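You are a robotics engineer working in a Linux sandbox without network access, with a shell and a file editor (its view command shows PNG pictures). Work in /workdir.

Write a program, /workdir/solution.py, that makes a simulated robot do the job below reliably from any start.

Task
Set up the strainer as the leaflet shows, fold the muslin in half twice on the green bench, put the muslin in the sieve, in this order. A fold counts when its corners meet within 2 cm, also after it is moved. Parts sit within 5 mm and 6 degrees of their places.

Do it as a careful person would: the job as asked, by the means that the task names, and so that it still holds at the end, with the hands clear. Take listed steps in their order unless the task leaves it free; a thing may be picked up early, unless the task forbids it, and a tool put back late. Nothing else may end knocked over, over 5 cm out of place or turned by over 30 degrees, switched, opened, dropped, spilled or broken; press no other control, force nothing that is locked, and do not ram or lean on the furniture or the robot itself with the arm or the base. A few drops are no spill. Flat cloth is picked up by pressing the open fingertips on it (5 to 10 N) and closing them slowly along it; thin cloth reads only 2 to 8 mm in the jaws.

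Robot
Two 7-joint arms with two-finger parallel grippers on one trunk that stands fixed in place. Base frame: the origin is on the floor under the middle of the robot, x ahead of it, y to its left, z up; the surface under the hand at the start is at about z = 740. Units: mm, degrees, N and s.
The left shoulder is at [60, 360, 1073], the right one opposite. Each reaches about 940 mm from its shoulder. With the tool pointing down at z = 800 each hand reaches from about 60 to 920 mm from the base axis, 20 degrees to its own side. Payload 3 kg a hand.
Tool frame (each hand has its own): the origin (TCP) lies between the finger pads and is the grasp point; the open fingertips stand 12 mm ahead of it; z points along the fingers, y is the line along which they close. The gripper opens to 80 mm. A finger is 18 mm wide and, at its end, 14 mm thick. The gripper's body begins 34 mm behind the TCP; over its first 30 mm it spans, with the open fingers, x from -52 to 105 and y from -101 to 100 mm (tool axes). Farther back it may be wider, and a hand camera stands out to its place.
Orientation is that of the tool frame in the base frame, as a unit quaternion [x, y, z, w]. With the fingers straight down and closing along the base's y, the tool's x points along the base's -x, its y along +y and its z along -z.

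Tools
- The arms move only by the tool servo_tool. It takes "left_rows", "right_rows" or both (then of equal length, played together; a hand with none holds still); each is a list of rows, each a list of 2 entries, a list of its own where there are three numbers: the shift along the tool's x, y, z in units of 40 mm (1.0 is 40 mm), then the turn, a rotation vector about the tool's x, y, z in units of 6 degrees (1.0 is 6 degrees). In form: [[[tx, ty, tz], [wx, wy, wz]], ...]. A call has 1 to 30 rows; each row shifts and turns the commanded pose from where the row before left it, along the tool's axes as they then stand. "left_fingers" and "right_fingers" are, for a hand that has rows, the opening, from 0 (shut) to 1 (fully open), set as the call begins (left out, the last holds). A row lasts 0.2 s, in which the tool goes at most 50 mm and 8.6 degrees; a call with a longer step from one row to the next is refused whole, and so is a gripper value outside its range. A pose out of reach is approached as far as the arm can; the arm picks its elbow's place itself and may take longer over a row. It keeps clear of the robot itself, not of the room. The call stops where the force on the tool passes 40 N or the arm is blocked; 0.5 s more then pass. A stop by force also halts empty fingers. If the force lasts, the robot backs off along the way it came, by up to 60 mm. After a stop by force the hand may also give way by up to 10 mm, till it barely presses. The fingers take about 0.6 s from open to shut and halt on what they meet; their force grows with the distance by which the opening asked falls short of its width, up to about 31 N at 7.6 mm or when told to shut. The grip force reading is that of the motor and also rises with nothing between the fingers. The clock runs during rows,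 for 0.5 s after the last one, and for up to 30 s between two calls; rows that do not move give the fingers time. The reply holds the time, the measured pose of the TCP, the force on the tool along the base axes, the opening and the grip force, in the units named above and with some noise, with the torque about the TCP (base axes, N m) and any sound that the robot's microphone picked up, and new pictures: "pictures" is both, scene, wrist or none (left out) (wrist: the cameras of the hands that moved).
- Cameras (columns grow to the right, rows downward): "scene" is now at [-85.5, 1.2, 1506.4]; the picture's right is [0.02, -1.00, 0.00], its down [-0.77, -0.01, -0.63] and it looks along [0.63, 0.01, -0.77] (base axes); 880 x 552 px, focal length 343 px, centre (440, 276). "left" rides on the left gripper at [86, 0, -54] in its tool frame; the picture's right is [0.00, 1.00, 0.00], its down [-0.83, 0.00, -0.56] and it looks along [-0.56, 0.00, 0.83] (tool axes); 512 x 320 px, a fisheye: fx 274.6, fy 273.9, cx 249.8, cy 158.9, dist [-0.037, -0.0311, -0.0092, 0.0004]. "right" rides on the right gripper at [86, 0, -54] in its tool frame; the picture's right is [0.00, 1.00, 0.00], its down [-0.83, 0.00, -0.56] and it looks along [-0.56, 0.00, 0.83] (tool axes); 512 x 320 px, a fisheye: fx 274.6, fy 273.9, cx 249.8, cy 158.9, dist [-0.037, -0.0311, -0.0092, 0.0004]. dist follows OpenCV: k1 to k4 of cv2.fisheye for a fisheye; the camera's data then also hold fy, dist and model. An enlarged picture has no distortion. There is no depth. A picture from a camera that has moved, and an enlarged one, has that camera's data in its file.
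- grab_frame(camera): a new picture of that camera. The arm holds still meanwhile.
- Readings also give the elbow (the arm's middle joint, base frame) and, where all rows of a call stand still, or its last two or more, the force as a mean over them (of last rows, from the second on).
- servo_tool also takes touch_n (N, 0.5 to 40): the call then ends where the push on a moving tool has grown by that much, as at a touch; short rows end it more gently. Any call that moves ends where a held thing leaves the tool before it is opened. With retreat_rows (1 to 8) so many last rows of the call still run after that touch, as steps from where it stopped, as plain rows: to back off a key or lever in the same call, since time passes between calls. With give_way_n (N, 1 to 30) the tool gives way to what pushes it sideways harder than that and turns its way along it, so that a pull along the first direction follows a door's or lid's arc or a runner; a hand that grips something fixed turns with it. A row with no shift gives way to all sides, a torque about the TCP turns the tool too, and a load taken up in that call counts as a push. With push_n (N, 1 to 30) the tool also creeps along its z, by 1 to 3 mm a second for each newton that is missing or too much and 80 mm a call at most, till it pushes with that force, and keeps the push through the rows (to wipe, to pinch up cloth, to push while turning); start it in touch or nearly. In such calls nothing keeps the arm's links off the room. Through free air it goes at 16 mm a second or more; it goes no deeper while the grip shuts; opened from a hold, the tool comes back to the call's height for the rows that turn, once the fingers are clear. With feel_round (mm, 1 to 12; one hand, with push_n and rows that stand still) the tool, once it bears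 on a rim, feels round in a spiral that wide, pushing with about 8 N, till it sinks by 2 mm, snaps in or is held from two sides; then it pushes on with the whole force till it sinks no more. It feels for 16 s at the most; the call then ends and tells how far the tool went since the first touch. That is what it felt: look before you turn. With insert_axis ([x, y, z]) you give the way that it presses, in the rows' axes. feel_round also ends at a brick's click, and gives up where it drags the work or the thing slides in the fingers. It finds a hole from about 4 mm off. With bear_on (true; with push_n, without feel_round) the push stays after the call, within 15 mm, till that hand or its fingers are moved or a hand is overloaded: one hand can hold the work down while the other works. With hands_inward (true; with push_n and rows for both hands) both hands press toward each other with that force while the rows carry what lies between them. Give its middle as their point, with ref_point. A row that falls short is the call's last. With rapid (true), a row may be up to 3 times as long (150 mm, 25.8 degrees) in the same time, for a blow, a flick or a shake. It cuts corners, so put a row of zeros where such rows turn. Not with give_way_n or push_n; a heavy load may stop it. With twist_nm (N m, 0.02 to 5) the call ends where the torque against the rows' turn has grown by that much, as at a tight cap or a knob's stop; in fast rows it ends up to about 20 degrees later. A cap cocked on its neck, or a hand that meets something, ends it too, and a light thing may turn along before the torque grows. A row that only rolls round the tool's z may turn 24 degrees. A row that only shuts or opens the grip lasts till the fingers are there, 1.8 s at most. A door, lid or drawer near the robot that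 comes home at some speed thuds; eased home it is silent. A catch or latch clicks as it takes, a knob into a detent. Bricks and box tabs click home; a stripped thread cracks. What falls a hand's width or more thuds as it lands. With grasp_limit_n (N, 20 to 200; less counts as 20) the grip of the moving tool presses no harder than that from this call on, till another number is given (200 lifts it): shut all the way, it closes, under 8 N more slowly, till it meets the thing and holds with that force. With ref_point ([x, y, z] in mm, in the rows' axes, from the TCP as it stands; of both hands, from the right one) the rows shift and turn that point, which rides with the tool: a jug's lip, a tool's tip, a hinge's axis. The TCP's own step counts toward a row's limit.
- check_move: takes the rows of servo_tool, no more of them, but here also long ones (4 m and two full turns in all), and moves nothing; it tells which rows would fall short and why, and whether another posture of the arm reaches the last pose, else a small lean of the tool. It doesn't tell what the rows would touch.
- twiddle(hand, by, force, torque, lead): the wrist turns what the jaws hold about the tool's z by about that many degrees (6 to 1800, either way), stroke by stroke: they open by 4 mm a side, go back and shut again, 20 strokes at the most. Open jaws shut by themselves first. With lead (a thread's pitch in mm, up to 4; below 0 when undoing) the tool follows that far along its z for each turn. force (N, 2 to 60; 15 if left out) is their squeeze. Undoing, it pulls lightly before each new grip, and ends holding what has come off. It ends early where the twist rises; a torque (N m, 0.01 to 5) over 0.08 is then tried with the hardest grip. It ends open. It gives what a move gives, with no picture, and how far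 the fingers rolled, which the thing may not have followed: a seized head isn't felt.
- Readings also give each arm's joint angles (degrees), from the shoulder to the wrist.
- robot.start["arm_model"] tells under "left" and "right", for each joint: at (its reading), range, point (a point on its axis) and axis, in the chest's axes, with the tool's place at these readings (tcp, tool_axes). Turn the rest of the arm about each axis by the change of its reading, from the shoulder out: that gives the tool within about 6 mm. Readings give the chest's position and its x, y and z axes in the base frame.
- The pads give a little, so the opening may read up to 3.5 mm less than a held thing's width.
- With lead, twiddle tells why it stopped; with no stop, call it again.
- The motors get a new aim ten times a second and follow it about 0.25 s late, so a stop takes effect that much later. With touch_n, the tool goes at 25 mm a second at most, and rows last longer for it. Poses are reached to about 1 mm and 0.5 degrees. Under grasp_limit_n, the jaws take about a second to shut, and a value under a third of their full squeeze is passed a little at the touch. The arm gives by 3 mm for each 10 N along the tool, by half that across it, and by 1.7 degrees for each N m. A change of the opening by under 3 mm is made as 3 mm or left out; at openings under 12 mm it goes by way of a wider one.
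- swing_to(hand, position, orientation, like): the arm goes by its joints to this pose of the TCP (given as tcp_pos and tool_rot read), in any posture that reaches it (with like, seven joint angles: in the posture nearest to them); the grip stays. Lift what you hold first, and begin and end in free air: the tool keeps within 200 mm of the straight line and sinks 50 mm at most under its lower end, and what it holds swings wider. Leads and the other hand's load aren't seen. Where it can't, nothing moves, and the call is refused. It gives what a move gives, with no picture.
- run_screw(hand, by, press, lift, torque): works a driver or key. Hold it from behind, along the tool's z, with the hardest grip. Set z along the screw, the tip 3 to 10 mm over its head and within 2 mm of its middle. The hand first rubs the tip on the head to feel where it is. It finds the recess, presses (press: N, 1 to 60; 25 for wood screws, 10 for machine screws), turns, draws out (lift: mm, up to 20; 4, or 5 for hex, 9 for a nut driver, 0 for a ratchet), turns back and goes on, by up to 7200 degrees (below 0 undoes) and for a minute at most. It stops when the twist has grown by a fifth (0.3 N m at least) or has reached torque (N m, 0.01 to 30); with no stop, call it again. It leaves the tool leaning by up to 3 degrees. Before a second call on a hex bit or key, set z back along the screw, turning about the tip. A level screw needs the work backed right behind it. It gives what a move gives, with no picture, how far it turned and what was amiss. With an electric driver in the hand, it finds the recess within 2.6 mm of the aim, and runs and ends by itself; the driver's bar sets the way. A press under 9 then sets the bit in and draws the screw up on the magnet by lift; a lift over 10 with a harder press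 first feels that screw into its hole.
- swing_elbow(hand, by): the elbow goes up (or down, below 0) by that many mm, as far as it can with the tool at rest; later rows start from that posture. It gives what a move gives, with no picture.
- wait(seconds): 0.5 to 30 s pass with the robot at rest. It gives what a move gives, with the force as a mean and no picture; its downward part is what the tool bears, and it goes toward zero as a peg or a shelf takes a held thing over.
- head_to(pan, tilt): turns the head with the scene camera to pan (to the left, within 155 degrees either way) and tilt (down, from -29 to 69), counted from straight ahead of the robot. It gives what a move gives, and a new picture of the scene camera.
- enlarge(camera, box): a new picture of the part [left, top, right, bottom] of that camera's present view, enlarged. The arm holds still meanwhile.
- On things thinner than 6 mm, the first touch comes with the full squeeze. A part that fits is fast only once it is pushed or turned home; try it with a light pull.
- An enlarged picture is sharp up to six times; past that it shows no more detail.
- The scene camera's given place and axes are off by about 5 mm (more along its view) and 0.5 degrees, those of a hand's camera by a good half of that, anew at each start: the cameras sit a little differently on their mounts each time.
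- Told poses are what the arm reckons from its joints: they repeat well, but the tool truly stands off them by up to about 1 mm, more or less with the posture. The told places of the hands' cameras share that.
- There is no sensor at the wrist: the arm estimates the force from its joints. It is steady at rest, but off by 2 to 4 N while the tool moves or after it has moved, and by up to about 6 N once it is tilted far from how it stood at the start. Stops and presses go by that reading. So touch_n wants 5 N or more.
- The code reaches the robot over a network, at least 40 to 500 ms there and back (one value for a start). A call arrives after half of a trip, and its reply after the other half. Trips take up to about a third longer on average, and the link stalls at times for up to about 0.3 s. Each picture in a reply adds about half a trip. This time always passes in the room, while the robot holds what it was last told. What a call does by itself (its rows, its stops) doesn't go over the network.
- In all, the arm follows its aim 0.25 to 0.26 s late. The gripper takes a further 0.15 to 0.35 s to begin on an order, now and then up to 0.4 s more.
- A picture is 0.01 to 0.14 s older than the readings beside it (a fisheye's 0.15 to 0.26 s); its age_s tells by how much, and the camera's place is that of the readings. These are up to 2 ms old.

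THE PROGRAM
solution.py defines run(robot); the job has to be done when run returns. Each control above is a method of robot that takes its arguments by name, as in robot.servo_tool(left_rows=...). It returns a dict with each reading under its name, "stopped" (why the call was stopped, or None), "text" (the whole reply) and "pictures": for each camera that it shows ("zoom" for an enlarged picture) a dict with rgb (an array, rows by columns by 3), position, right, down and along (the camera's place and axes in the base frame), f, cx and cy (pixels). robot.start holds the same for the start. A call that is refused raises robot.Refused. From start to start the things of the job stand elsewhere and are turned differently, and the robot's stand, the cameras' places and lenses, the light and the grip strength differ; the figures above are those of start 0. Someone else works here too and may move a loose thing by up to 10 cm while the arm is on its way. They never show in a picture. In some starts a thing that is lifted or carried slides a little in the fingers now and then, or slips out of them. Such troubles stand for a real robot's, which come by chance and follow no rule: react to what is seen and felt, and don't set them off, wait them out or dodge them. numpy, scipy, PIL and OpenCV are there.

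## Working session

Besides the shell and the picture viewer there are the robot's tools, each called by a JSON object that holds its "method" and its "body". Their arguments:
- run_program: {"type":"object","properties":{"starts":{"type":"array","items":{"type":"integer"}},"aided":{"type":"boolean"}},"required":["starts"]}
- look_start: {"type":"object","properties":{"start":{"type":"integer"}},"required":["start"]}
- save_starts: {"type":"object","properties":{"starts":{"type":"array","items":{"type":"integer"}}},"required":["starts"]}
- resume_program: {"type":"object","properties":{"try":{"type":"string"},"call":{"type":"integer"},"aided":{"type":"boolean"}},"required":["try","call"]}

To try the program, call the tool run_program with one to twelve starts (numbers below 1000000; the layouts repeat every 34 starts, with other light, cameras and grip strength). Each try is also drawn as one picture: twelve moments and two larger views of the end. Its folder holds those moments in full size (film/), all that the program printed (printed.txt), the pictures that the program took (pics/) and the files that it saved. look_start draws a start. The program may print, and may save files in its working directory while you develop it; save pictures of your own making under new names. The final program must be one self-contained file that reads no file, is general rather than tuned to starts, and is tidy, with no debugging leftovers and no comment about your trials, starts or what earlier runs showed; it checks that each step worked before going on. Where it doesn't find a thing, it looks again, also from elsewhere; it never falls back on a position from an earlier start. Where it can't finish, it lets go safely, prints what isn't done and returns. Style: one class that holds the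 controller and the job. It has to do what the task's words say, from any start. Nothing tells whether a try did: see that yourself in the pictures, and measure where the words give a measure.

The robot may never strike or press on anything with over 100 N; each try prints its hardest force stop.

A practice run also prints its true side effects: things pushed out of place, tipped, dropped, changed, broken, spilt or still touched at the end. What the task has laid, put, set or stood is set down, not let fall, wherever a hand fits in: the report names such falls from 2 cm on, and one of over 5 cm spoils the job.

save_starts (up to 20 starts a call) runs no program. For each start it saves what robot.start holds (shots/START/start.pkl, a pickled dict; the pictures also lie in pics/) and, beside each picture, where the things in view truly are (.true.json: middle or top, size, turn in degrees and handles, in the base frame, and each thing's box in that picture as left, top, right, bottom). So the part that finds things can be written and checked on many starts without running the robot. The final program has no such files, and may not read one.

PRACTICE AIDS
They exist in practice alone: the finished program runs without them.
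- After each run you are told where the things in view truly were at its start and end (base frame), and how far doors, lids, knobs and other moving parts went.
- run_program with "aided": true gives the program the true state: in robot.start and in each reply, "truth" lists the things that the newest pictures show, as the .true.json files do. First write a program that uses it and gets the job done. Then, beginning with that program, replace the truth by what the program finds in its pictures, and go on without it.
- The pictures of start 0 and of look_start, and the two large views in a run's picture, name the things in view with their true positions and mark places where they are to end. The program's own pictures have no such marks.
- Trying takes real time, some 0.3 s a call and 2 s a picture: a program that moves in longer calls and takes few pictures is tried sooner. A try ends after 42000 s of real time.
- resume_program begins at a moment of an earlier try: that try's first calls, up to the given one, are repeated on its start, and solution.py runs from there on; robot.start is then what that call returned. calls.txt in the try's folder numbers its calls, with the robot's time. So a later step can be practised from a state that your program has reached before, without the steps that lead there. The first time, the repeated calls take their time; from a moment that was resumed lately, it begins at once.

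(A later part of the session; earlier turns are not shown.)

View /workdir/view/m0.png

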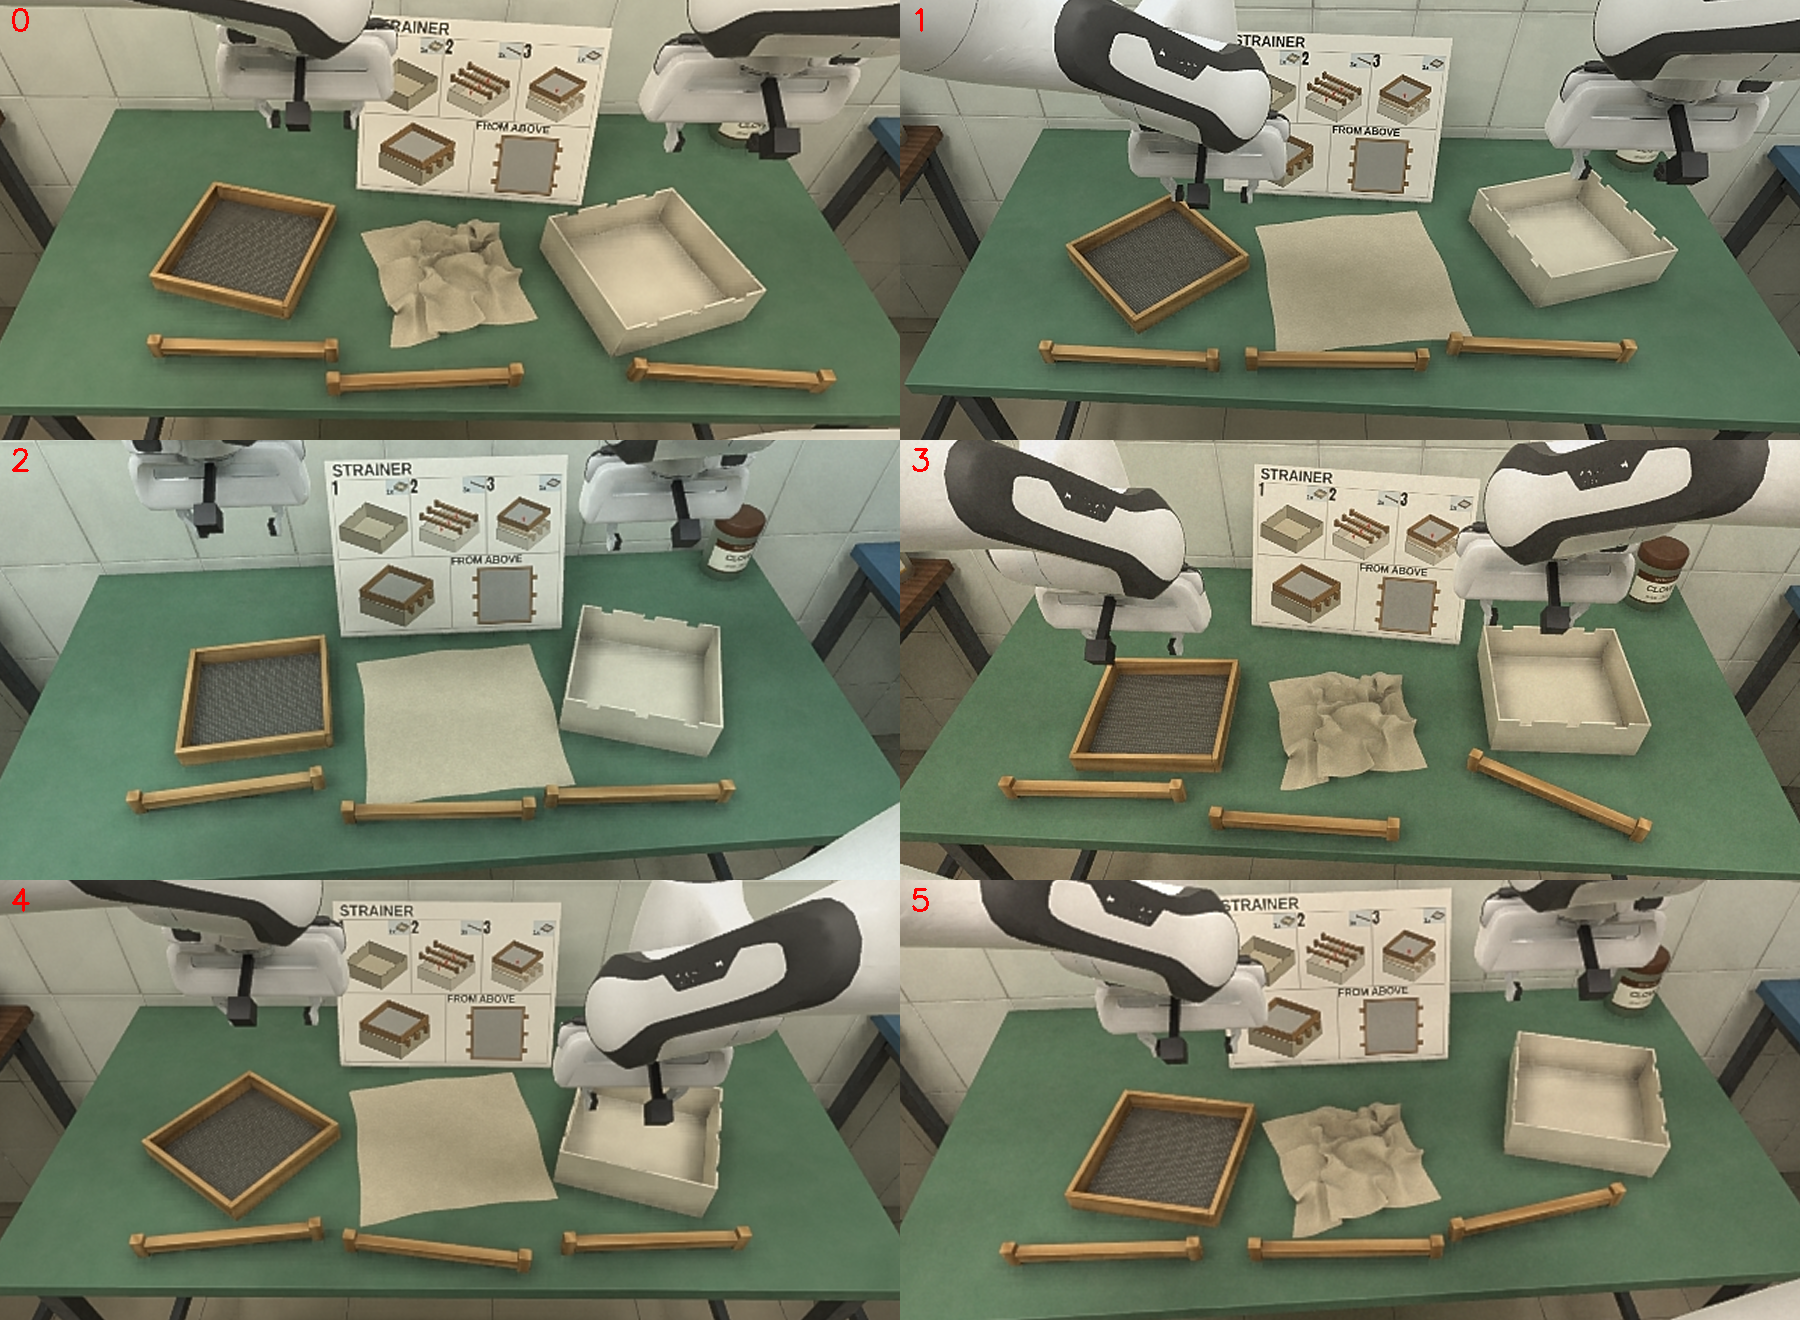

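View /workdir/view/m1.png

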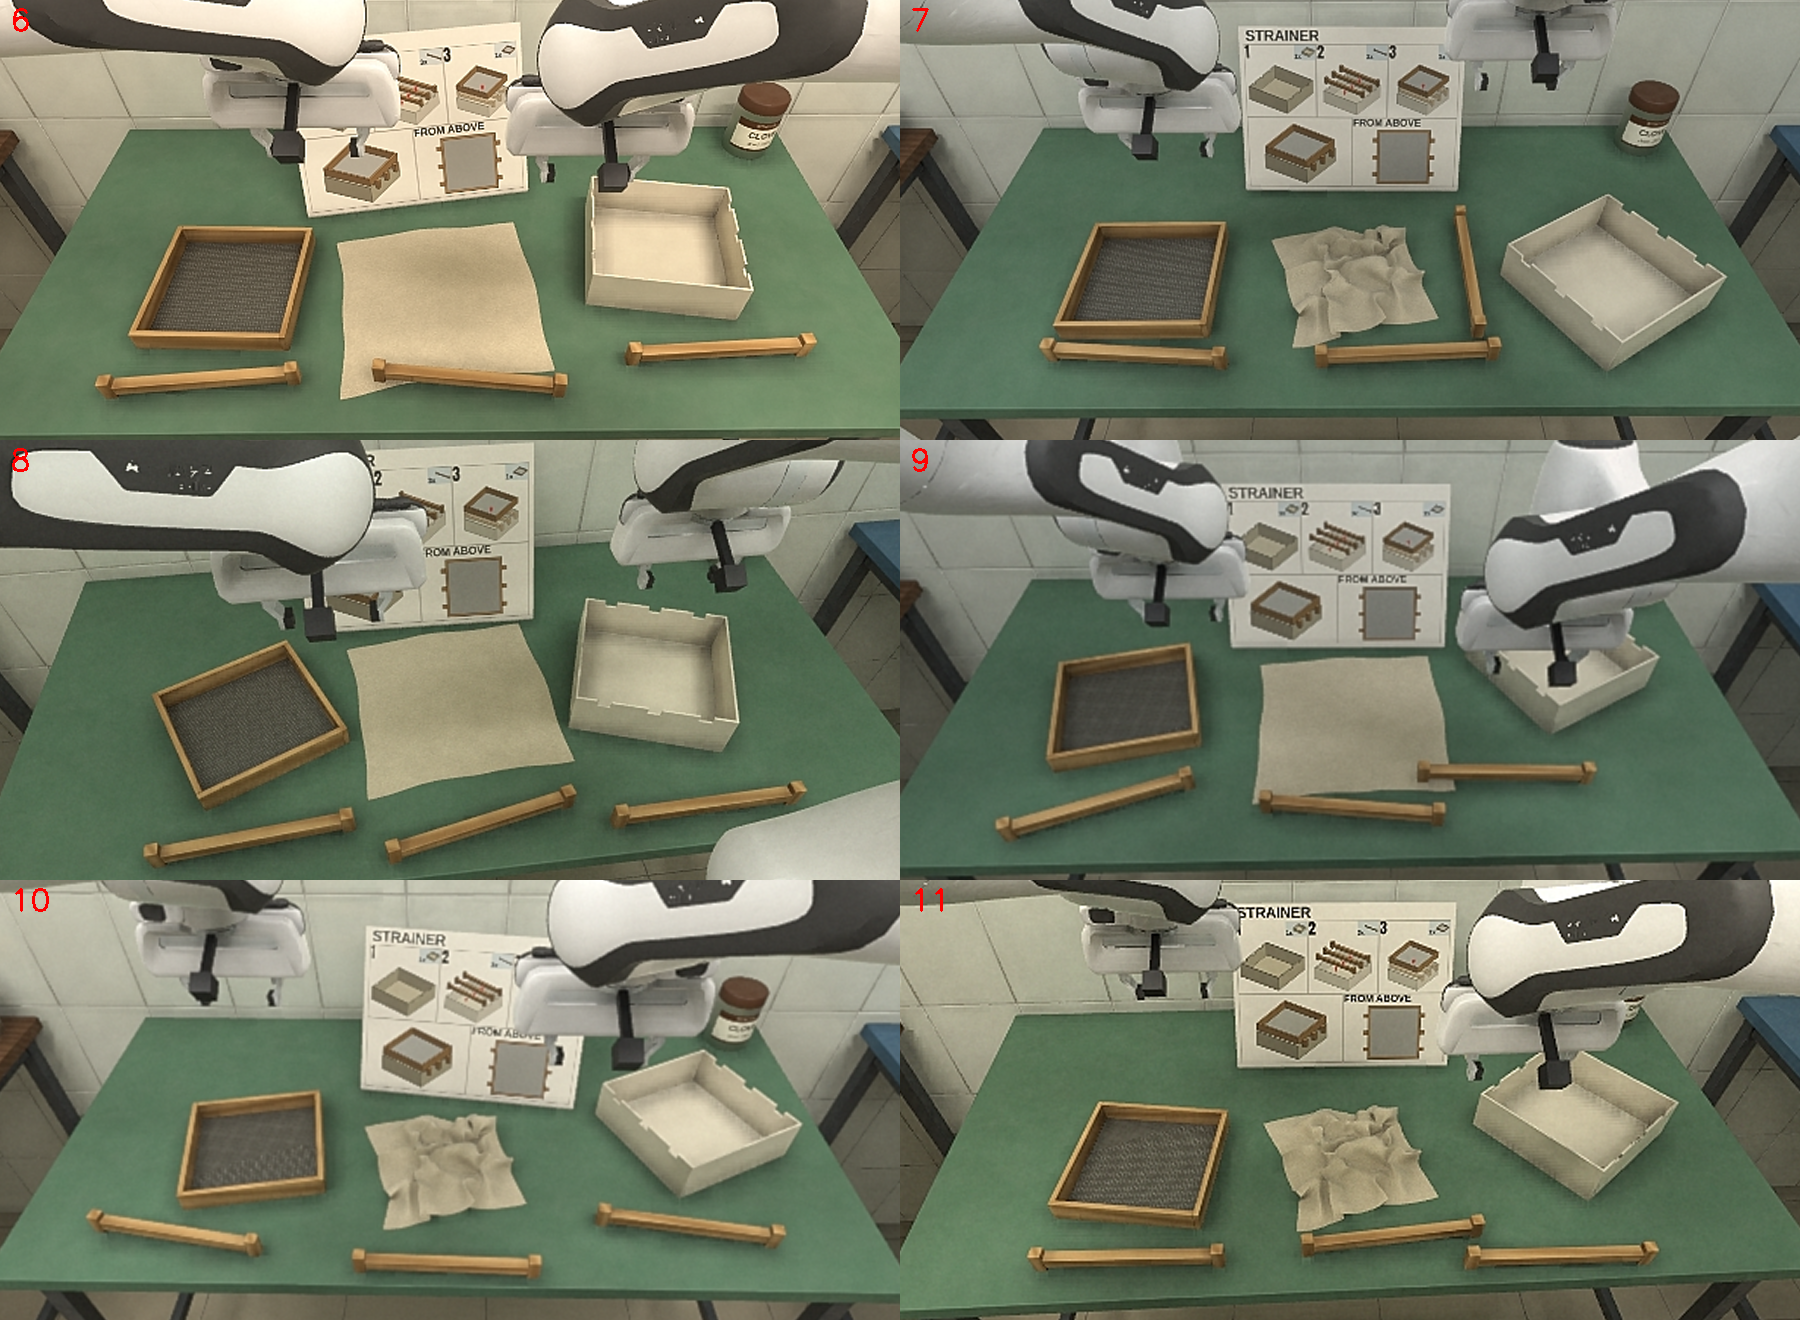

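View /workdir/view/m3.png

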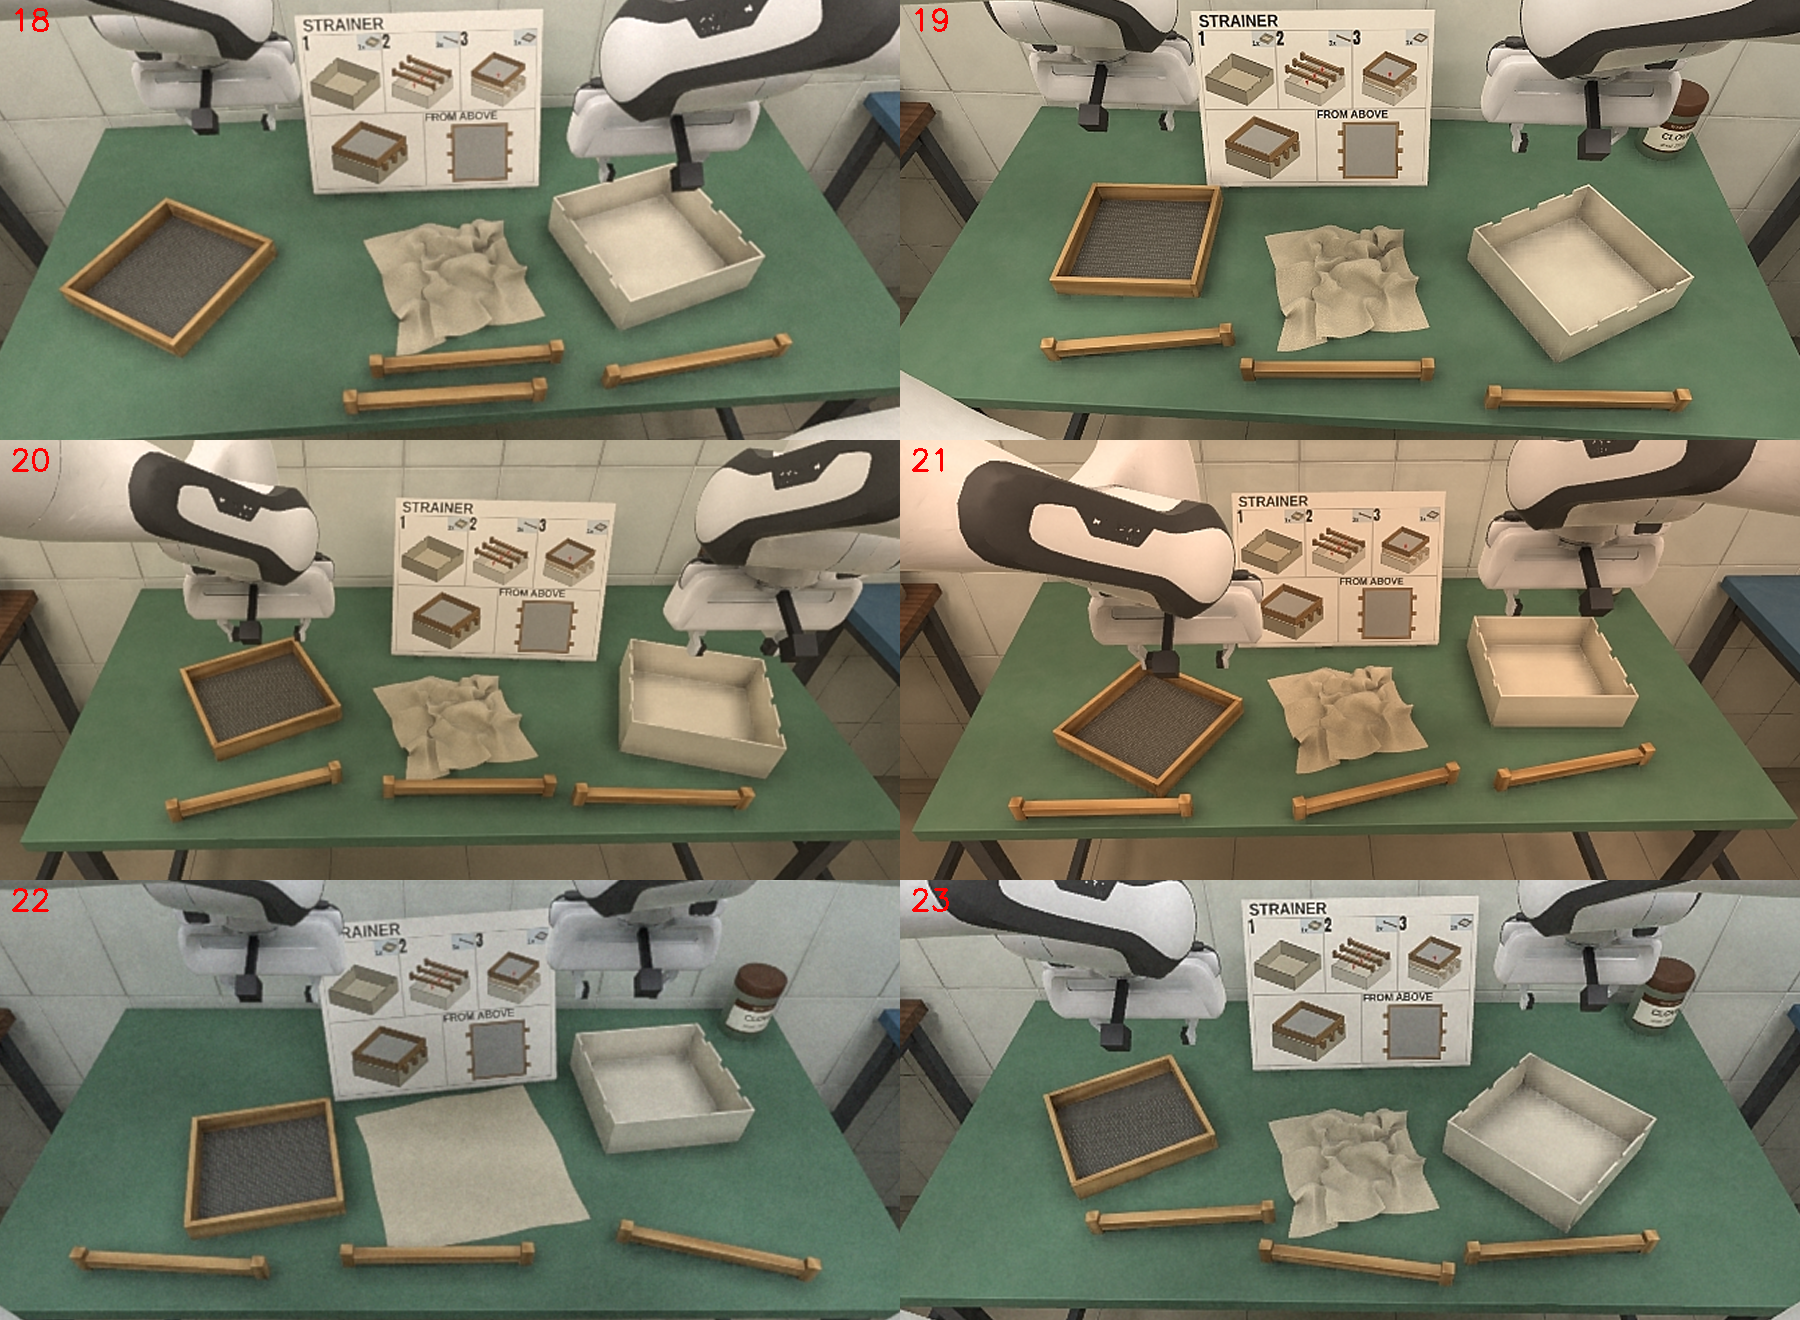

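View /workdir/view/m2.png

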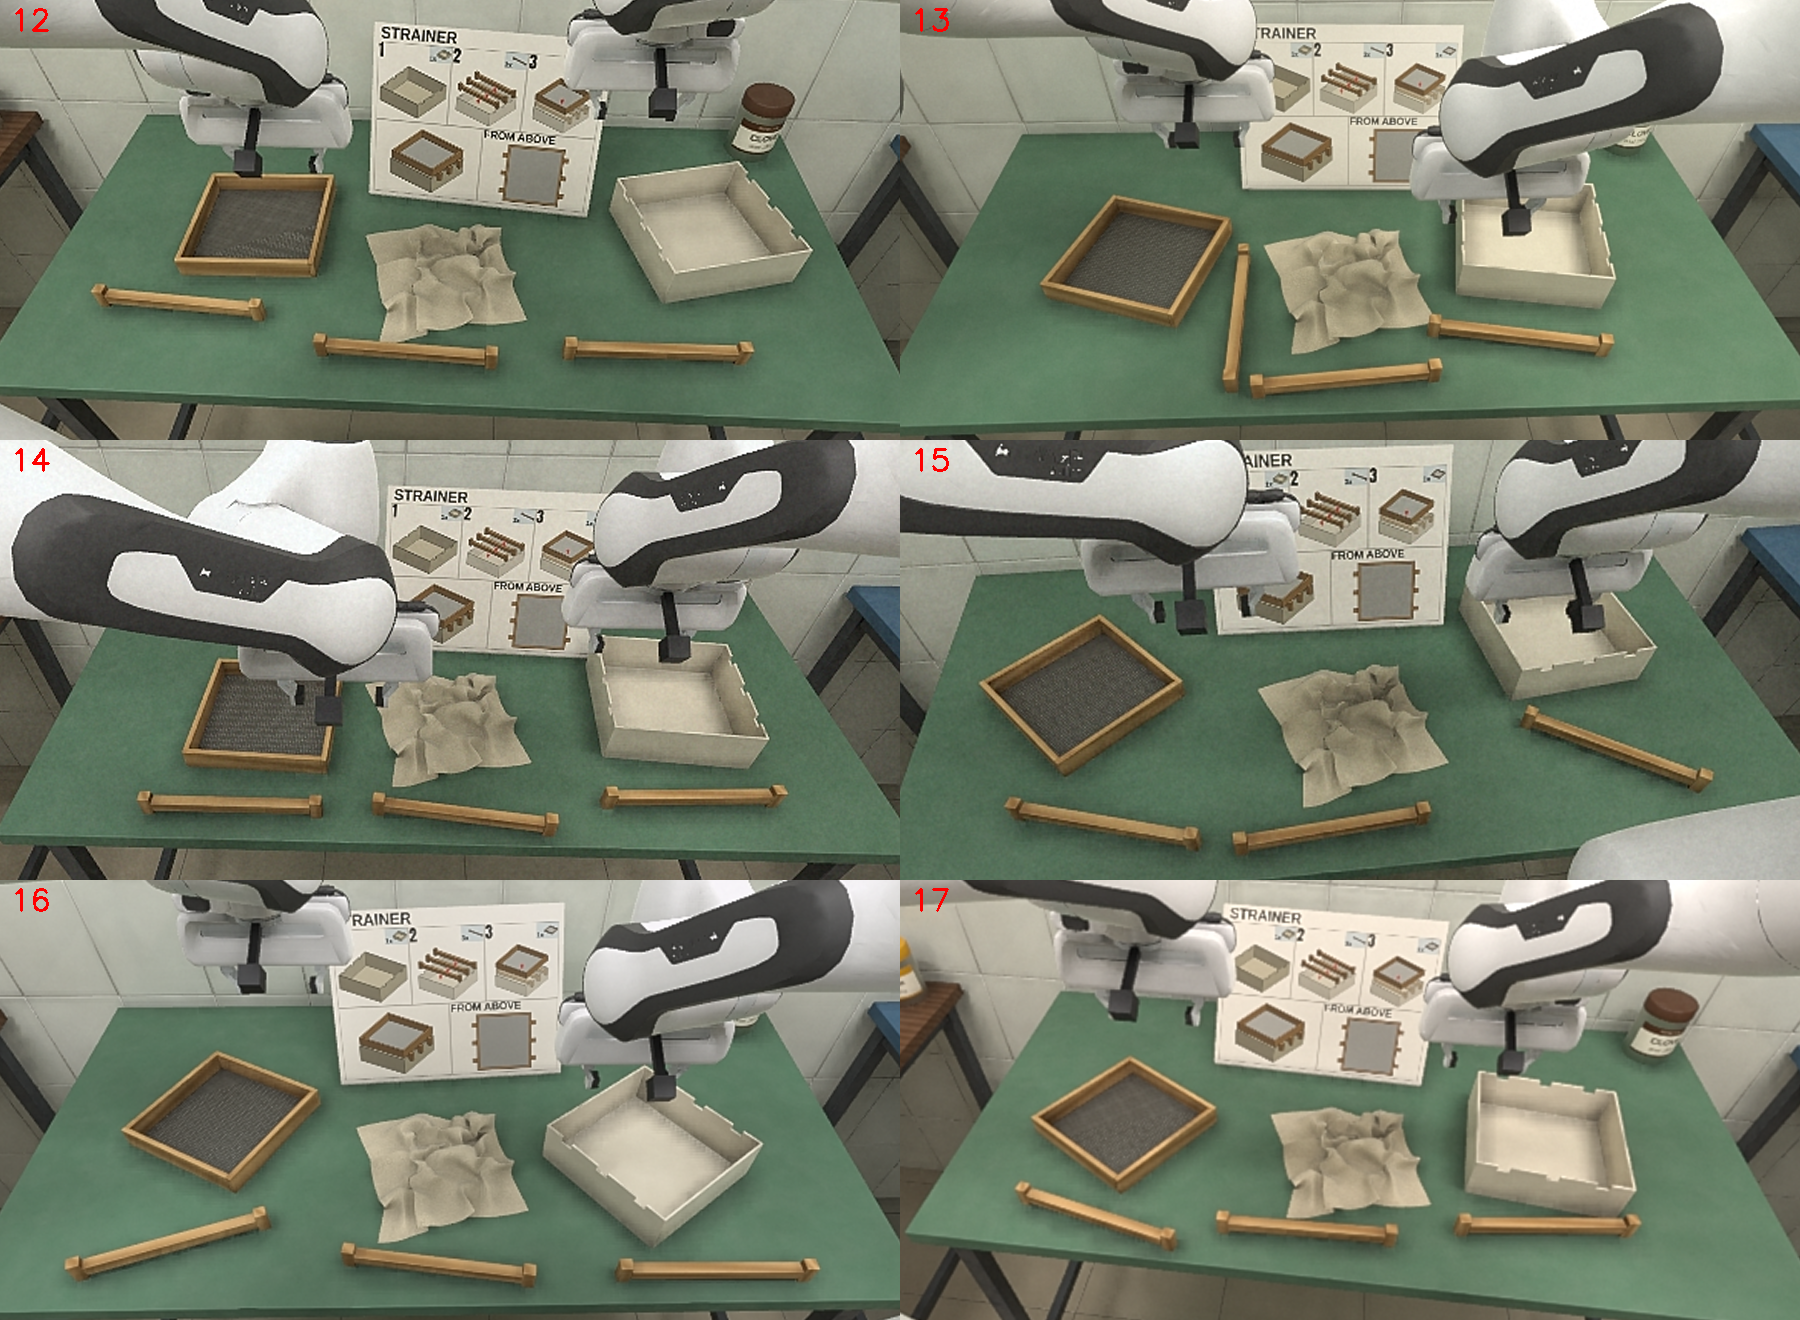

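```bash
cd /workdir && cat > solution.py <<'E'
import numpy as np, cv2, pickle
def run(robot):
    s=robot.start
    print(s['truth'])
    tr=s['truth']
    out={}
    p=s['pictures']['scene']
    def proj(P):
        d=np.array(P)-p['position']
        return np.array([p['cx']+p['f']*(d@p['right'])/(d@p['along']),p['cy']+p['f']*(d@p['down'])/(d@p['along'])])
    for n,c,w in [('leaf',[860,-76,873],90),('leaf2',[880,-76,910],35),('leaf3',[830,20,810],40),('leaf4',[830,-180,810],40),('tub',[615,-385,777],80),('sieve',[636,266,758],75),('b',[385,-25,759],70),('bend',[385,95,759],25)]:
        u=proj(c)
        r=robot.enlarge(camera='scene',box=[int(u[0]-w),int(u[1]-w*.75),int(u[0]+w),int(u[1]+w*.75)])
        z=r['pictures']['zoom']
        print(n,r['text'],{k:(v if k!='rgb' else v.shape) for k,v in z.items()})
        out[n]=z
    r=robot.servo_tool(left_rows=[[[0,0,0.5],[0,0,0]]]*2,pictures='wrist')
    print({k:v for k,v in r.items() if k!='pictures'})
    r=robot.check_move(left_rows=[[[-20,0,0.5],[0,0,0]]])
    print(r)
    r=robot.check_move(left_rows=[[[-1,0,0.5],[0,0,0]]])
    print(r)
    print(robot.wait(seconds=0.5))
    r=robot.head_to(pan=20,tilt=50)
    print({k:v for k,v in r.items() if k!='pictures'})
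    r=robot.grab_frame(camera='left')
    print({k:v for k,v in r.items() if k!='pictures'})
    r=robot.enlarge(camera='left',box=[100,0,400,200])
    z=r['pictures']['zoom']
    print(r['text'],{k:(v if k!='rgb' else v.shape) for k,v in z.items()})
    pickle.dump(out,open('zooms.pkl','wb'))
E
```

```text
(no output)
```

{"method": "run_program", "body": {"starts": [2], "aided": true}}

```text
start 2: the program ran to its end; ended at 7 s after 15 calls; force stops 0; side effects: none; picture: runs/003_start2/film.png
truly, at the start (base frame, mm): straining tub middle [615.0, -385.0, 777.0], turned -19.0 degrees; wooden bearer middle [444.0, 285.0, 759.0], turned 95.0 degrees; wooden bearer middle [385.0, -25.0, 759.0], turned -93.0 degrees; wooden bearer middle [391.0, -322.0, 759.0], turned -92.0 degrees; sieve middle [636.0, 266.0, 758.0], turned -85.0 degrees; muslin middle [579.0, -69.0, 740.0], its own corners [[400.0, 84.0, 741.0], [427.0, -238.0, 741.0], [750.0, -217.0, 741.0], [722.0, 105.0, 741.0]], 100% lying open; green bench top [670.0, -50.0, 740.0], turned -90.0 degrees; sieve top [636.0, 266.0, 744.0], turned -85.0 degrees; leaflet middle [887.0, -76.0, 873.0], turned -91.0 degrees
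truly, at the end (base frame, mm): straining tub middle [615.0, -385.0, 777.0], turned -19.0 degrees; wooden bearer middle [444.0, 285.0, 759.0], turned 95.0 degrees; wooden bearer middle [385.0, -25.0, 759.0], turned -93.0 degrees; wooden bearer middle [391.0, -322.0, 759.0], turned -92.0 degrees; sieve middle [636.0, 266.0, 758.0], turned -85.0 degrees; muslin middle [579.0, -69.0, 740.0], its own corners [[400.0, 84.0, 741.0], [427.0, -238.0, 741.0], [750.0, -217.0, 741.0], [722.0, 105.0, 741.0]], 100% lying open; green bench top [670.0, -50.0, 740.0], turned -90.0 degrees; sieve top [636.0, 266.0, 744.0], turned -85.0 degrees; leaflet middle [887.0, -76.0, 873.0], turned -91.0 degrees
z': [740.0, 778.0]}, {'name': 'sieve', 'centre': [636.0, 266.0, 758.0], 'size': [236.0, 236.0, 36.0], 'yaw': -85.0, 'tilt': 0, 'foot_top_z': [740.0, 776.0]}, {'name': 'muslin', 'centre': [579.0, -69.0, 740.0], 'corners': [[400.0, 84.0, 741.0], [427.0, -238.0, 741.0], [750.0, -217.0, 741.0], [722.0, 105.0, 741.0]], 'top_z': 741.0, 'own_corners': [[400.0, 84.0, 741.0], [427.0, -238.0, 741.0], [750.0, -217.0, 741.0], [722.0, 105.0, 741.0]], 'lies_open': 1.0}, {'name': 'green bench', 'top': [670.0, -50.0, 740.0], 'size': [1380.0, 700.0], 'yaw': -90.0}, {'name': 'sieve', 'top': [636.0, 266.0, 744.0], 'size': [214.0, 214.0], 'yaw': -85.0}, {'name': 'leaflet', 'centre': [887.0, -76.0, 873.0], 'size': [420.0, 193.0, 265.0], 'yaw': -91.0, 'tilt': 0, 'foot_top_z': [740.0, 1005.0]}]}
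{'stopped': None, 'text': 'taken', 'taken': '', 'truth': [{'name': 'straining tub', 'centre': [615.0, -385.0, 777.0], 'size': [240.0, 240.0, 75.0], 'yaw': -19.0, 'tilt': 0, 'foot_top_z': [740.0, 815.0]}, {'name': 'wooden bearer', 'centre': [444.0, 285.0, 759.0], 'size': [279.0, 18.0, 38.0], 'yaw': 95.0, 'tilt': 0, 'foot_top_z': [740.0, 778.0]}, {'name': 'wooden bearer', 'centre': [385.0, -25.0, 759.0], 'size': [279.0, 18.0, 38.0], 'yaw': -93.0, 'tilt': 0, 'foot_top_z': [740.0, 778.0]}, {'name': 'wooden bearer', 'centre': [391.0, -322.0, 759.0], 'size': [279.0, 18.0, 38.0], 'yaw': -92.0, 'tilt': 0, 'foot_top_z': [740.0, 778.0]}, {'name': 'sieve', 'centre': [636.0, 266.0, 758.0], 'size': [236.0, 236.0, 36.0], 'yaw': -85.0, 'tilt': 0, 'foot_top_z': [740.0, 776.0]}, {'name': 'muslin', 'centre': [579.0, -69.0, 740.0], 'corners': [[400.0, 84.0, 741.0], [427.0, -238.0, 741.0], [750.0, -217.0, 741.0], [722.0, 105.0, 741.0]], 'top_z': 741.0, 'own_corners': [[400.0, 84.0, 741.0], [427.0, -238.0, 741.0], [750.0, -217.0, 741.0], [722.0, 105.0, 741.0]], 'lies_open': 1.0}, {'name': 'green bench', 'top': [670.0, -50.0, 740.0], 'size': [1380.0, 700.0], 'yaw': -90.0}, {'name': 'sieve', 'top': [636.0, 266.0, 744.0], 'size': [214.0, 214.0], 'yaw': -85.0}, {'name': 'leaflet', 'centre': [887.0, -76.0, 873.0], 'size': [420.0, 193.0, 265.0], 'yaw': -91.0, 'tilt': 0, 'foot_top_z': [740.0, 1005.0]}]}
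1.24 times; it has an f, cx and cy of its own {'position': array([ 552. ,  214.5, 1087.4]), 'right': array([-8.e-04,  1.e+00,  1.e-04]), 'down': array([8.261e-01, 7.000e-04, 5.635e-01]), 'along': array([ 5.635e-01,  5.000e-04, -8.261e-01]), 'f': 339.3, 'cx': 255.4, 'cy': 362.6, 'age_s': 0.167, 'rgb': (512, 512, 3)}
```

```bash
cd /workdir && ls runs/003_start2 runs/003_start2/*/; cat runs/003_start2/calls.txt; python3 - <<'E'
import re
t=open('/workdir/runs/003_start2/printed.txt').read()
for l in t.split('\n')[1:]:
    l=re.sub(r"'truth': \[.*\]","TRUTH",l)
    print(l[:2200])
E
```

```text
runs/003_start2:
calls.txt
film
film.png
pics
printed.txt
solution.py
zooms.pkl

runs/003_start2/film/:
00_0s.png
01_0s.png
02_0s.png
03_6s.png
04_6s.png
05_6s.png
06_6s.png
07_6s.png
08_6s.png
09_7s.png
10_7s.png
11_7s.png

runs/003_start2/pics/:
000_left.json
000_left.png
000_right.json
000_right.png
000_scene.json
000_scene.png
001_zoom.json
001_zoom.png
002_zoom.json
002_zoom.png
003_zoom.json
003_zoom.png
004_zoom.json
004_zoom.png
005_zoom.json
005_zoom.png
006_zoom.json
006_zoom.png
007_zoom.json
007_zoom.png
008_zoom.json
008_zoom.png
009_left.json
009_left.png
013_scene.json
013_scene.png
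014_left.json
014_left.png
015_zoom.json
015_zoom.png
1 0.1 s enlarge
2 0.4 s enlarge
3 0.6 s enlarge
4 0.9 s enlarge
5 1.1 s enlarge
6 1.4 s enlarge
7 1.6 s enlarge
8 1.9 s enlarge
9 3.0 s servo_tool
10 3.4 s check_move
11 3.5 s check_move
12 4.7 s wait
13 6.2 s head_to
14 6.4 s grab_frame
15 6.7 s enlarge
leaf 4.09 times; it has an f, cx and cy of its own {'position': array([ -86.3,   -6.2, 1505.5]), 'right': array([-0.0793, -0.9969,  0.    ]), 'down': array([-0.7789,  0.062 , -0.624 ]), 'along': array([ 0.6221, -0.0495, -0.7814]), 'f': 1532.3, 'cx': 448.2, 'cy': 768.7, 'age_s': 0.028, 'rgb': (552, 880, 3)}
leaf2 10.41 times; it has an f, cx and cy of its own {'position': array([ -86.3,   -6.2, 1505.5]), 'right': array([-0.0793, -0.9969,  0.    ]), 'down': array([-0.7789,  0.062 , -0.624 ]), 'along': array([ 0.6221, -0.0495, -0.7814]), 'f': 3903.1, 'cx': 471.2, 'cy': 1687.2, 'age_s': 0.044, 'rgb': (552, 880, 3)}
leaf3 9.20 times; it has an f, cx and cy of its own {'position': array([ -86.3,   -6.2, 1505.5]), 'right': array([-0.0793, -0.9969,  0.    ]), 'down': array([-0.7789,  0.062 , -0.624 ]), 'along': array([ 0.6221, -0.0495, -0.7814]), 'f': 3447.7, 'cx': 752.8, 'cy': 1140.8, 'age_s': 0.04, 'rgb': (552, 880, 3)}
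leaf4 9.20 times; it has an f, cx and cy of its own {'position': array([ -86.3,   -6.2, 1505.5]), 'right': array([-0.0793, -0.9969,  0.    ]), 'down': array([-0.7789,  0.062 , -0.624 ]), 'along': array([ 0.6221, -0.0495, -0.7814]), 'f': 3447.7, 'cx': 136.4, 'cy': 1177.6, 'age_s': 0.019, 'rgb': (552, 880, 3)}
tub 4.60 times; it has an f, cx and cy of its own {'position': array([ -86.3,   -6.2, 1505.5]), 'right': array([-0.0793, -0.9969,  0.    ]), 'down': array([-0.7789,  0.062 , -0.624 ]), 'along': array([ 0.6221, -0.0495, -0.7814]), 'f': 1723.9, 'cx': -98.2, 'cy': 473.8, 'age_s': 0.025, 'rgb': (552, 880, 3)}
sieve 4.88 times; it has an f, cx and cy of its own {'position': array([ -86.3,   -6.2, 1505.5]), 'right': array([-0.0793, -0.9969,  0.    ]), 'down': array([-0.7789,  0.062 , -0.624 ]), 'along': array([ 0.6221, -0.0495, -0.7814]), 'f': 1830.7, 'cx': 1031.1, 'cy': 420.1, 'age_s': 0.042, 'rgb': (552, 880, 3)}
b 5.26 times; it has an f, cx and cy of its own {'position': array([ -86.3,   -6.2, 1505.5]), 'right': array([-0.0793, -0.9969,  0.    ]), 'down': array([-0.7789,  0.062 , -0.624 ]), 'along': array([ 0.6221, -0.0495, -0.7814]), 'f': 1970.1, 'cx': 482.1, 'cy': 57.8, 'age_s': 0.024, 'rgb': (552, 880, 3)}
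bend 14.92 times; it has an f, cx and cy of its own {'position': array([ -86.3,   -6.2, 1505.5]), 'right': array([-0.0793, -0.9969,  0.    ]), 'down': array([-0.7789,  0.062 , -0.624 ]), 'along': array([ 0.6221, -0.0495, -0.7814]), 'f': 5590.9, 'cx': 1335.1, 'cy': -387.9, 'age_s': 0.013, 'rgb': (552, 880, 3)}
{'stopped': None, 'text': "time_s: 3.0\nleft_tcp_pos: [637.0, 215.1, 1033.0]\nleft_tool_rot: [0.0, 1.0, 0.0, 0.0]\nleft_ft_force: [0.0, -0.6, 1.4]\nleft_ft_torque: [0.26, 0.04, -0.12]\nleft_opening: 80.0\nleft_grip_force: 0.1\nleft_joint angles: [9.9, 10.1, 4.4, 111.4, -0.9, 58.6, 14.7]\nleft_elbow: [193.0, 329.9, 1369.9]\nright_tcp_pos: [606.0, -325.4, 1050.0]\nright_tool_rot: [0.0, 1.0, 0.0, 0.0]\nright_ft_force: [-0.1, 0.0, 0.1]\nright_ft_torque: [-0.03, -0.06, 0.01]\nright_opening: 80.0\nright_grip_force: 0.0\nright_joint angles: [4.8, 1.2, -1.1, 120.3, 0.0, 58.5, 3.6]\nright_elbow: [148.9, -354.0, 1387.1]\nleft joints allow a turn about the tool's z of: [220.0, -100.0]\nchest position: [-0.0, 0.0, 1073.0]\nchest axes: [[1.0, 0.0, 0.0001], [0.0, 1.0, 0.0], [-0.0001, 0.0, 1.0]]\nhead pan, tilt: [-4.5, 51.4]", 'time_s': 3.0, 'left_tcp_pos': [637.0, 215.1, 1033.0], 'left_tool_rot': [0.0, 1.0, 0.0, 0.0], 'left_ft_force': [0.0, -0.6, 1.4], 'left_ft_torque': [0.26, 0.04, -0.12], 'left_opening': 80.0, 'left_grip_force': 0.1, 'left_joint angles': [9.9, 10.1, 4.4, 111.4, -0.9, 58.6, 14.7], 'left_elbow': [193.0, 329.9, 1369.9], 'right_tcp_pos': [606.0, -325.4, 1050.0], 'right_tool_rot': [0.0, 1.0, 0.0, 0.0], 'right_ft_force': [-0.1, 0.0, 0.1], 'right_ft_torque': [-0.03, -0.06, 0.01], 'right_opening': 80.0, 'right_grip_force': 0.0, 'right_joint angles': [4.8, 1.2, -1.1, 120.3, 0.0, 58.5, 3.6], 'right_elbow': [148.9, -354.0, 1387.1], "left joints allow a turn about the tool's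 z of": [220.0, -100.0], 'chest position': [-0.0, 0.0, 1073.0], 'chest axes': [[1.0, 0.0, 0.0001], [0.0, 1.0, 0.0], [-0.0001, 0.0, 1.0]], 'head pan, tilt': [-4.5, 51.4], TRUTH}
{'stopped': None, 'text': 'left hand would fall short: row 1 (row 1: the arm is stretched; short by 601.0 mm and 0.0 degrees; no clear posture reaches the last pose from here)', 'left hand would fall short': 'row 1 (row 1: the arm is stretched; short by 601.0 mm and 0.0 degrees; no clear posture reaches the last pose from here)', TRUTH, 'pictures': {}}
{'stopped': None, 'text': 'every row is in reach', 'every row is in reach': '', TRUTH, 'pictures': {}}
{'stopped': None, 'text': 'time_s: 4.7\nleft_tcp_pos: [636.9, 215.2, 1033.1]\nleft_tool_rot: [0.0, 1.0, 0.0, 0.0]\nleft_ft_force: [-0.1, -0.7, 1.3]\nleft_mean force: [-0.1, -0.62, 1.26]\nleft_ft_torque: [0.25, 0.01, -0.13]\nleft_opening: 80.0\nleft_grip_force: 0.1\nleft_joint angles: [9.9, 10.0, 4.4, 111.4, -0.9, 58.6, 14.7]\nleft_elbow: [193.0, 329.9, 1369.9]\nright_tcp_pos: [606.1, -325.4, 1050.0]\nright_tool_rot: [0.0, 1.0, 0.0, 0.0]\nright_ft_force: [-0.1, 0.1, 0.1]\nright_mean force: [-0.03, 0.03, 0.06]\nright_ft_torque: [-0.03, -0.04, 0.0]\nright_opening: 80.0\nright_grip_force: 0.0\nright_joint angles: [4.8, 1.2, -1.1, 120.3, 0.0, 58.5, 3.6]\nright_elbow: [148.9, -354.0, 1387.1]\nchest position: [0.1, 0.0, 1073.0]\nchest axes: [[1.0, 0.0, 0.0], [0.0, 1.0, 0.0], [0.0, 0.0, 1.0]]\nhead pan, tilt: [-4.5, 51.4]', 'time_s': 4.7, 'left_tcp_pos': [636.9, 215.2, 1033.1], 'left_tool_rot': [0.0, 1.0, 0.0, 0.0], 'left_ft_force': [-0.1, -0.7, 1.3], 'left_mean force': [-0.1, -0.62, 1.26], 'left_ft_torque': [0.25, 0.01, -0.13], 'left_opening': 80.0, 'left_grip_force': 0.1, 'left_joint angles': [9.9, 10.0, 4.4, 111.4, -0.9, 58.6, 14.7], 'left_elbow': [193.0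, 329.9, 1369.9], 'right_tcp_pos': [606.1, -325.4, 1050.0], 'right_tool_rot': [0.0, 1.0, 0.0, 0.0], 'right_ft_force': [-0.1, 0.1, 0.1], 'right_mean force': [-0.03, 0.03, 0.06], 'right_ft_torque': [-0.03, -0.04, 0.0], 'right_opening': 80.0, 'right_grip_force': 0.0, 'right_joint angles': [4.8, 1.2, -1.1, 120.3, 0.0, 58.5, 3.6], 'right_elbow': [148.9, -354.0, 1387.1], 'chest position': [0.1, 0.0, 1073.0], 'chest axes': [[1.0, 0.0, 0.0], [0.0, 1.0, 0.0], [0.0, 0.0, 1.0]], 'head pan, tilt': [-4.5, 51.4], TRUTH, 'pictures': {}}
{'stopped': None, 'text': 'time_s: 6.2\nleft_tcp_pos: [636.9, 215.2, 1033.1]\nleft_tool_rot: [0.0, 1.0, 0.0, 0.0]\nleft_ft_force: [-0.1, -0.7, 1.3]\nleft_ft_torque: [0.28, 0.02, -0.13]\nleft_opening: 80.0\nleft_grip_force: 0.0\nleft_joint angles: [9.9, 10.0, 4.4, 111.4, -0.9, 58.6, 14.7]\nleft_elbow: [193.0, 329.9, 1369.9]\nright_tcp_pos: [606.1, -325.4, 1050.0]\nright_tool_rot: [0.0, 1.0, 0.0, 0.0]\nright_ft_force: [0.0, 0.1, 0.0]\nright_ft_torque: [-0.03, -0.03, 0.0]\nright_opening: 80.0\nright_grip_force: 0.1\nright_joint angles: [4.8, 1.2, -1.1, 120.3, 0.0, 58.5, 3.6]\nright_elbow: [148.9, -354.0, 1387.1]\nchest position: [0.1, 0.0, 1073.0]\nchest axes: [[1.0, 0.0, 0.0], [0.0, 1.0, 0.0], [0.0, 0.0, 1.0]]\nhead pan, tilt: [20.0, 49.9]', 'time_s': 6.2, 'left_tcp_pos': [636.9, 215.2, 1033.1], 'left_tool_rot': [0.0, 1.0, 0.0, 0.0], 'left_ft_force': [-0.1, -0.7, 1.3], 'left_ft_torque': [0.28, 0.02, -0.13], 'left_opening': 80.0, 'left_grip_force': 0.0, 'left_joint angles': [9.9, 10.0, 4.4, 111.4, -0.9, 58.6, 14.7], 'left_elbow': [193.0, 329.9, 1369.9], 'right_tcp_pos': [606.1, -325.4, 1050.0], 'right_tool_rot': [0.0, 1.0, 0.0, 0.0], 'right_ft_force': [0.0, 0.1, 0.0], 'right_ft_torque': [-0.03, -0.03, 0.0], 'right_opening': 80.0, 'right_grip_force': 0.1, 'right_joint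 angles': [4.8, 1.2, -1.1, 120.3, 0.0, 58.5, 3.6], 'right_elbow': [148.9, -354.0, 1387.1], 'chest position': [0.1, 0.0, 1073.0], 'chest axes': [[1.0, 0.0, 0.0], [0.0, 1.0, 0.0], [0.0, 0.0, 1.0]], 'head pan, tilt': [20.0, 49.9], TRUTH}
{'stopped': None, 'text': 'taken', 'taken': '', TRUTH}
1.24 times; it has an f, cx and cy of its own {'position': array([ 552. ,  214.5, 1087.4]), 'right': array([-8.e-04,  1.e+00,  1.e-04]), 'down': array([8.261e-01, 7.000e-04, 5.635e-01]), 'along': array([ 5.635e-01,  5.000e-04, -8.261e-01]), 'f': 339.3, 'cx': 255.4, 'cy': 362.6, 'age_s': 0.167, 'rgb': (512, 512, 3)}
```

```bash
cd /workdir && python3 - <<'E'
import cv2,numpy as np
f=lambda i:cv2.imread(f'runs/003_start2/pics/{i:03d}_zoom.png')
cv2.imwrite('view/a.png',np.vstack([np.hstack([f(1),f(2)]),np.hstack([f(3),f(5)]),np.hstack([f(6),f(7)])]))
E
```

```text
(no output)
```

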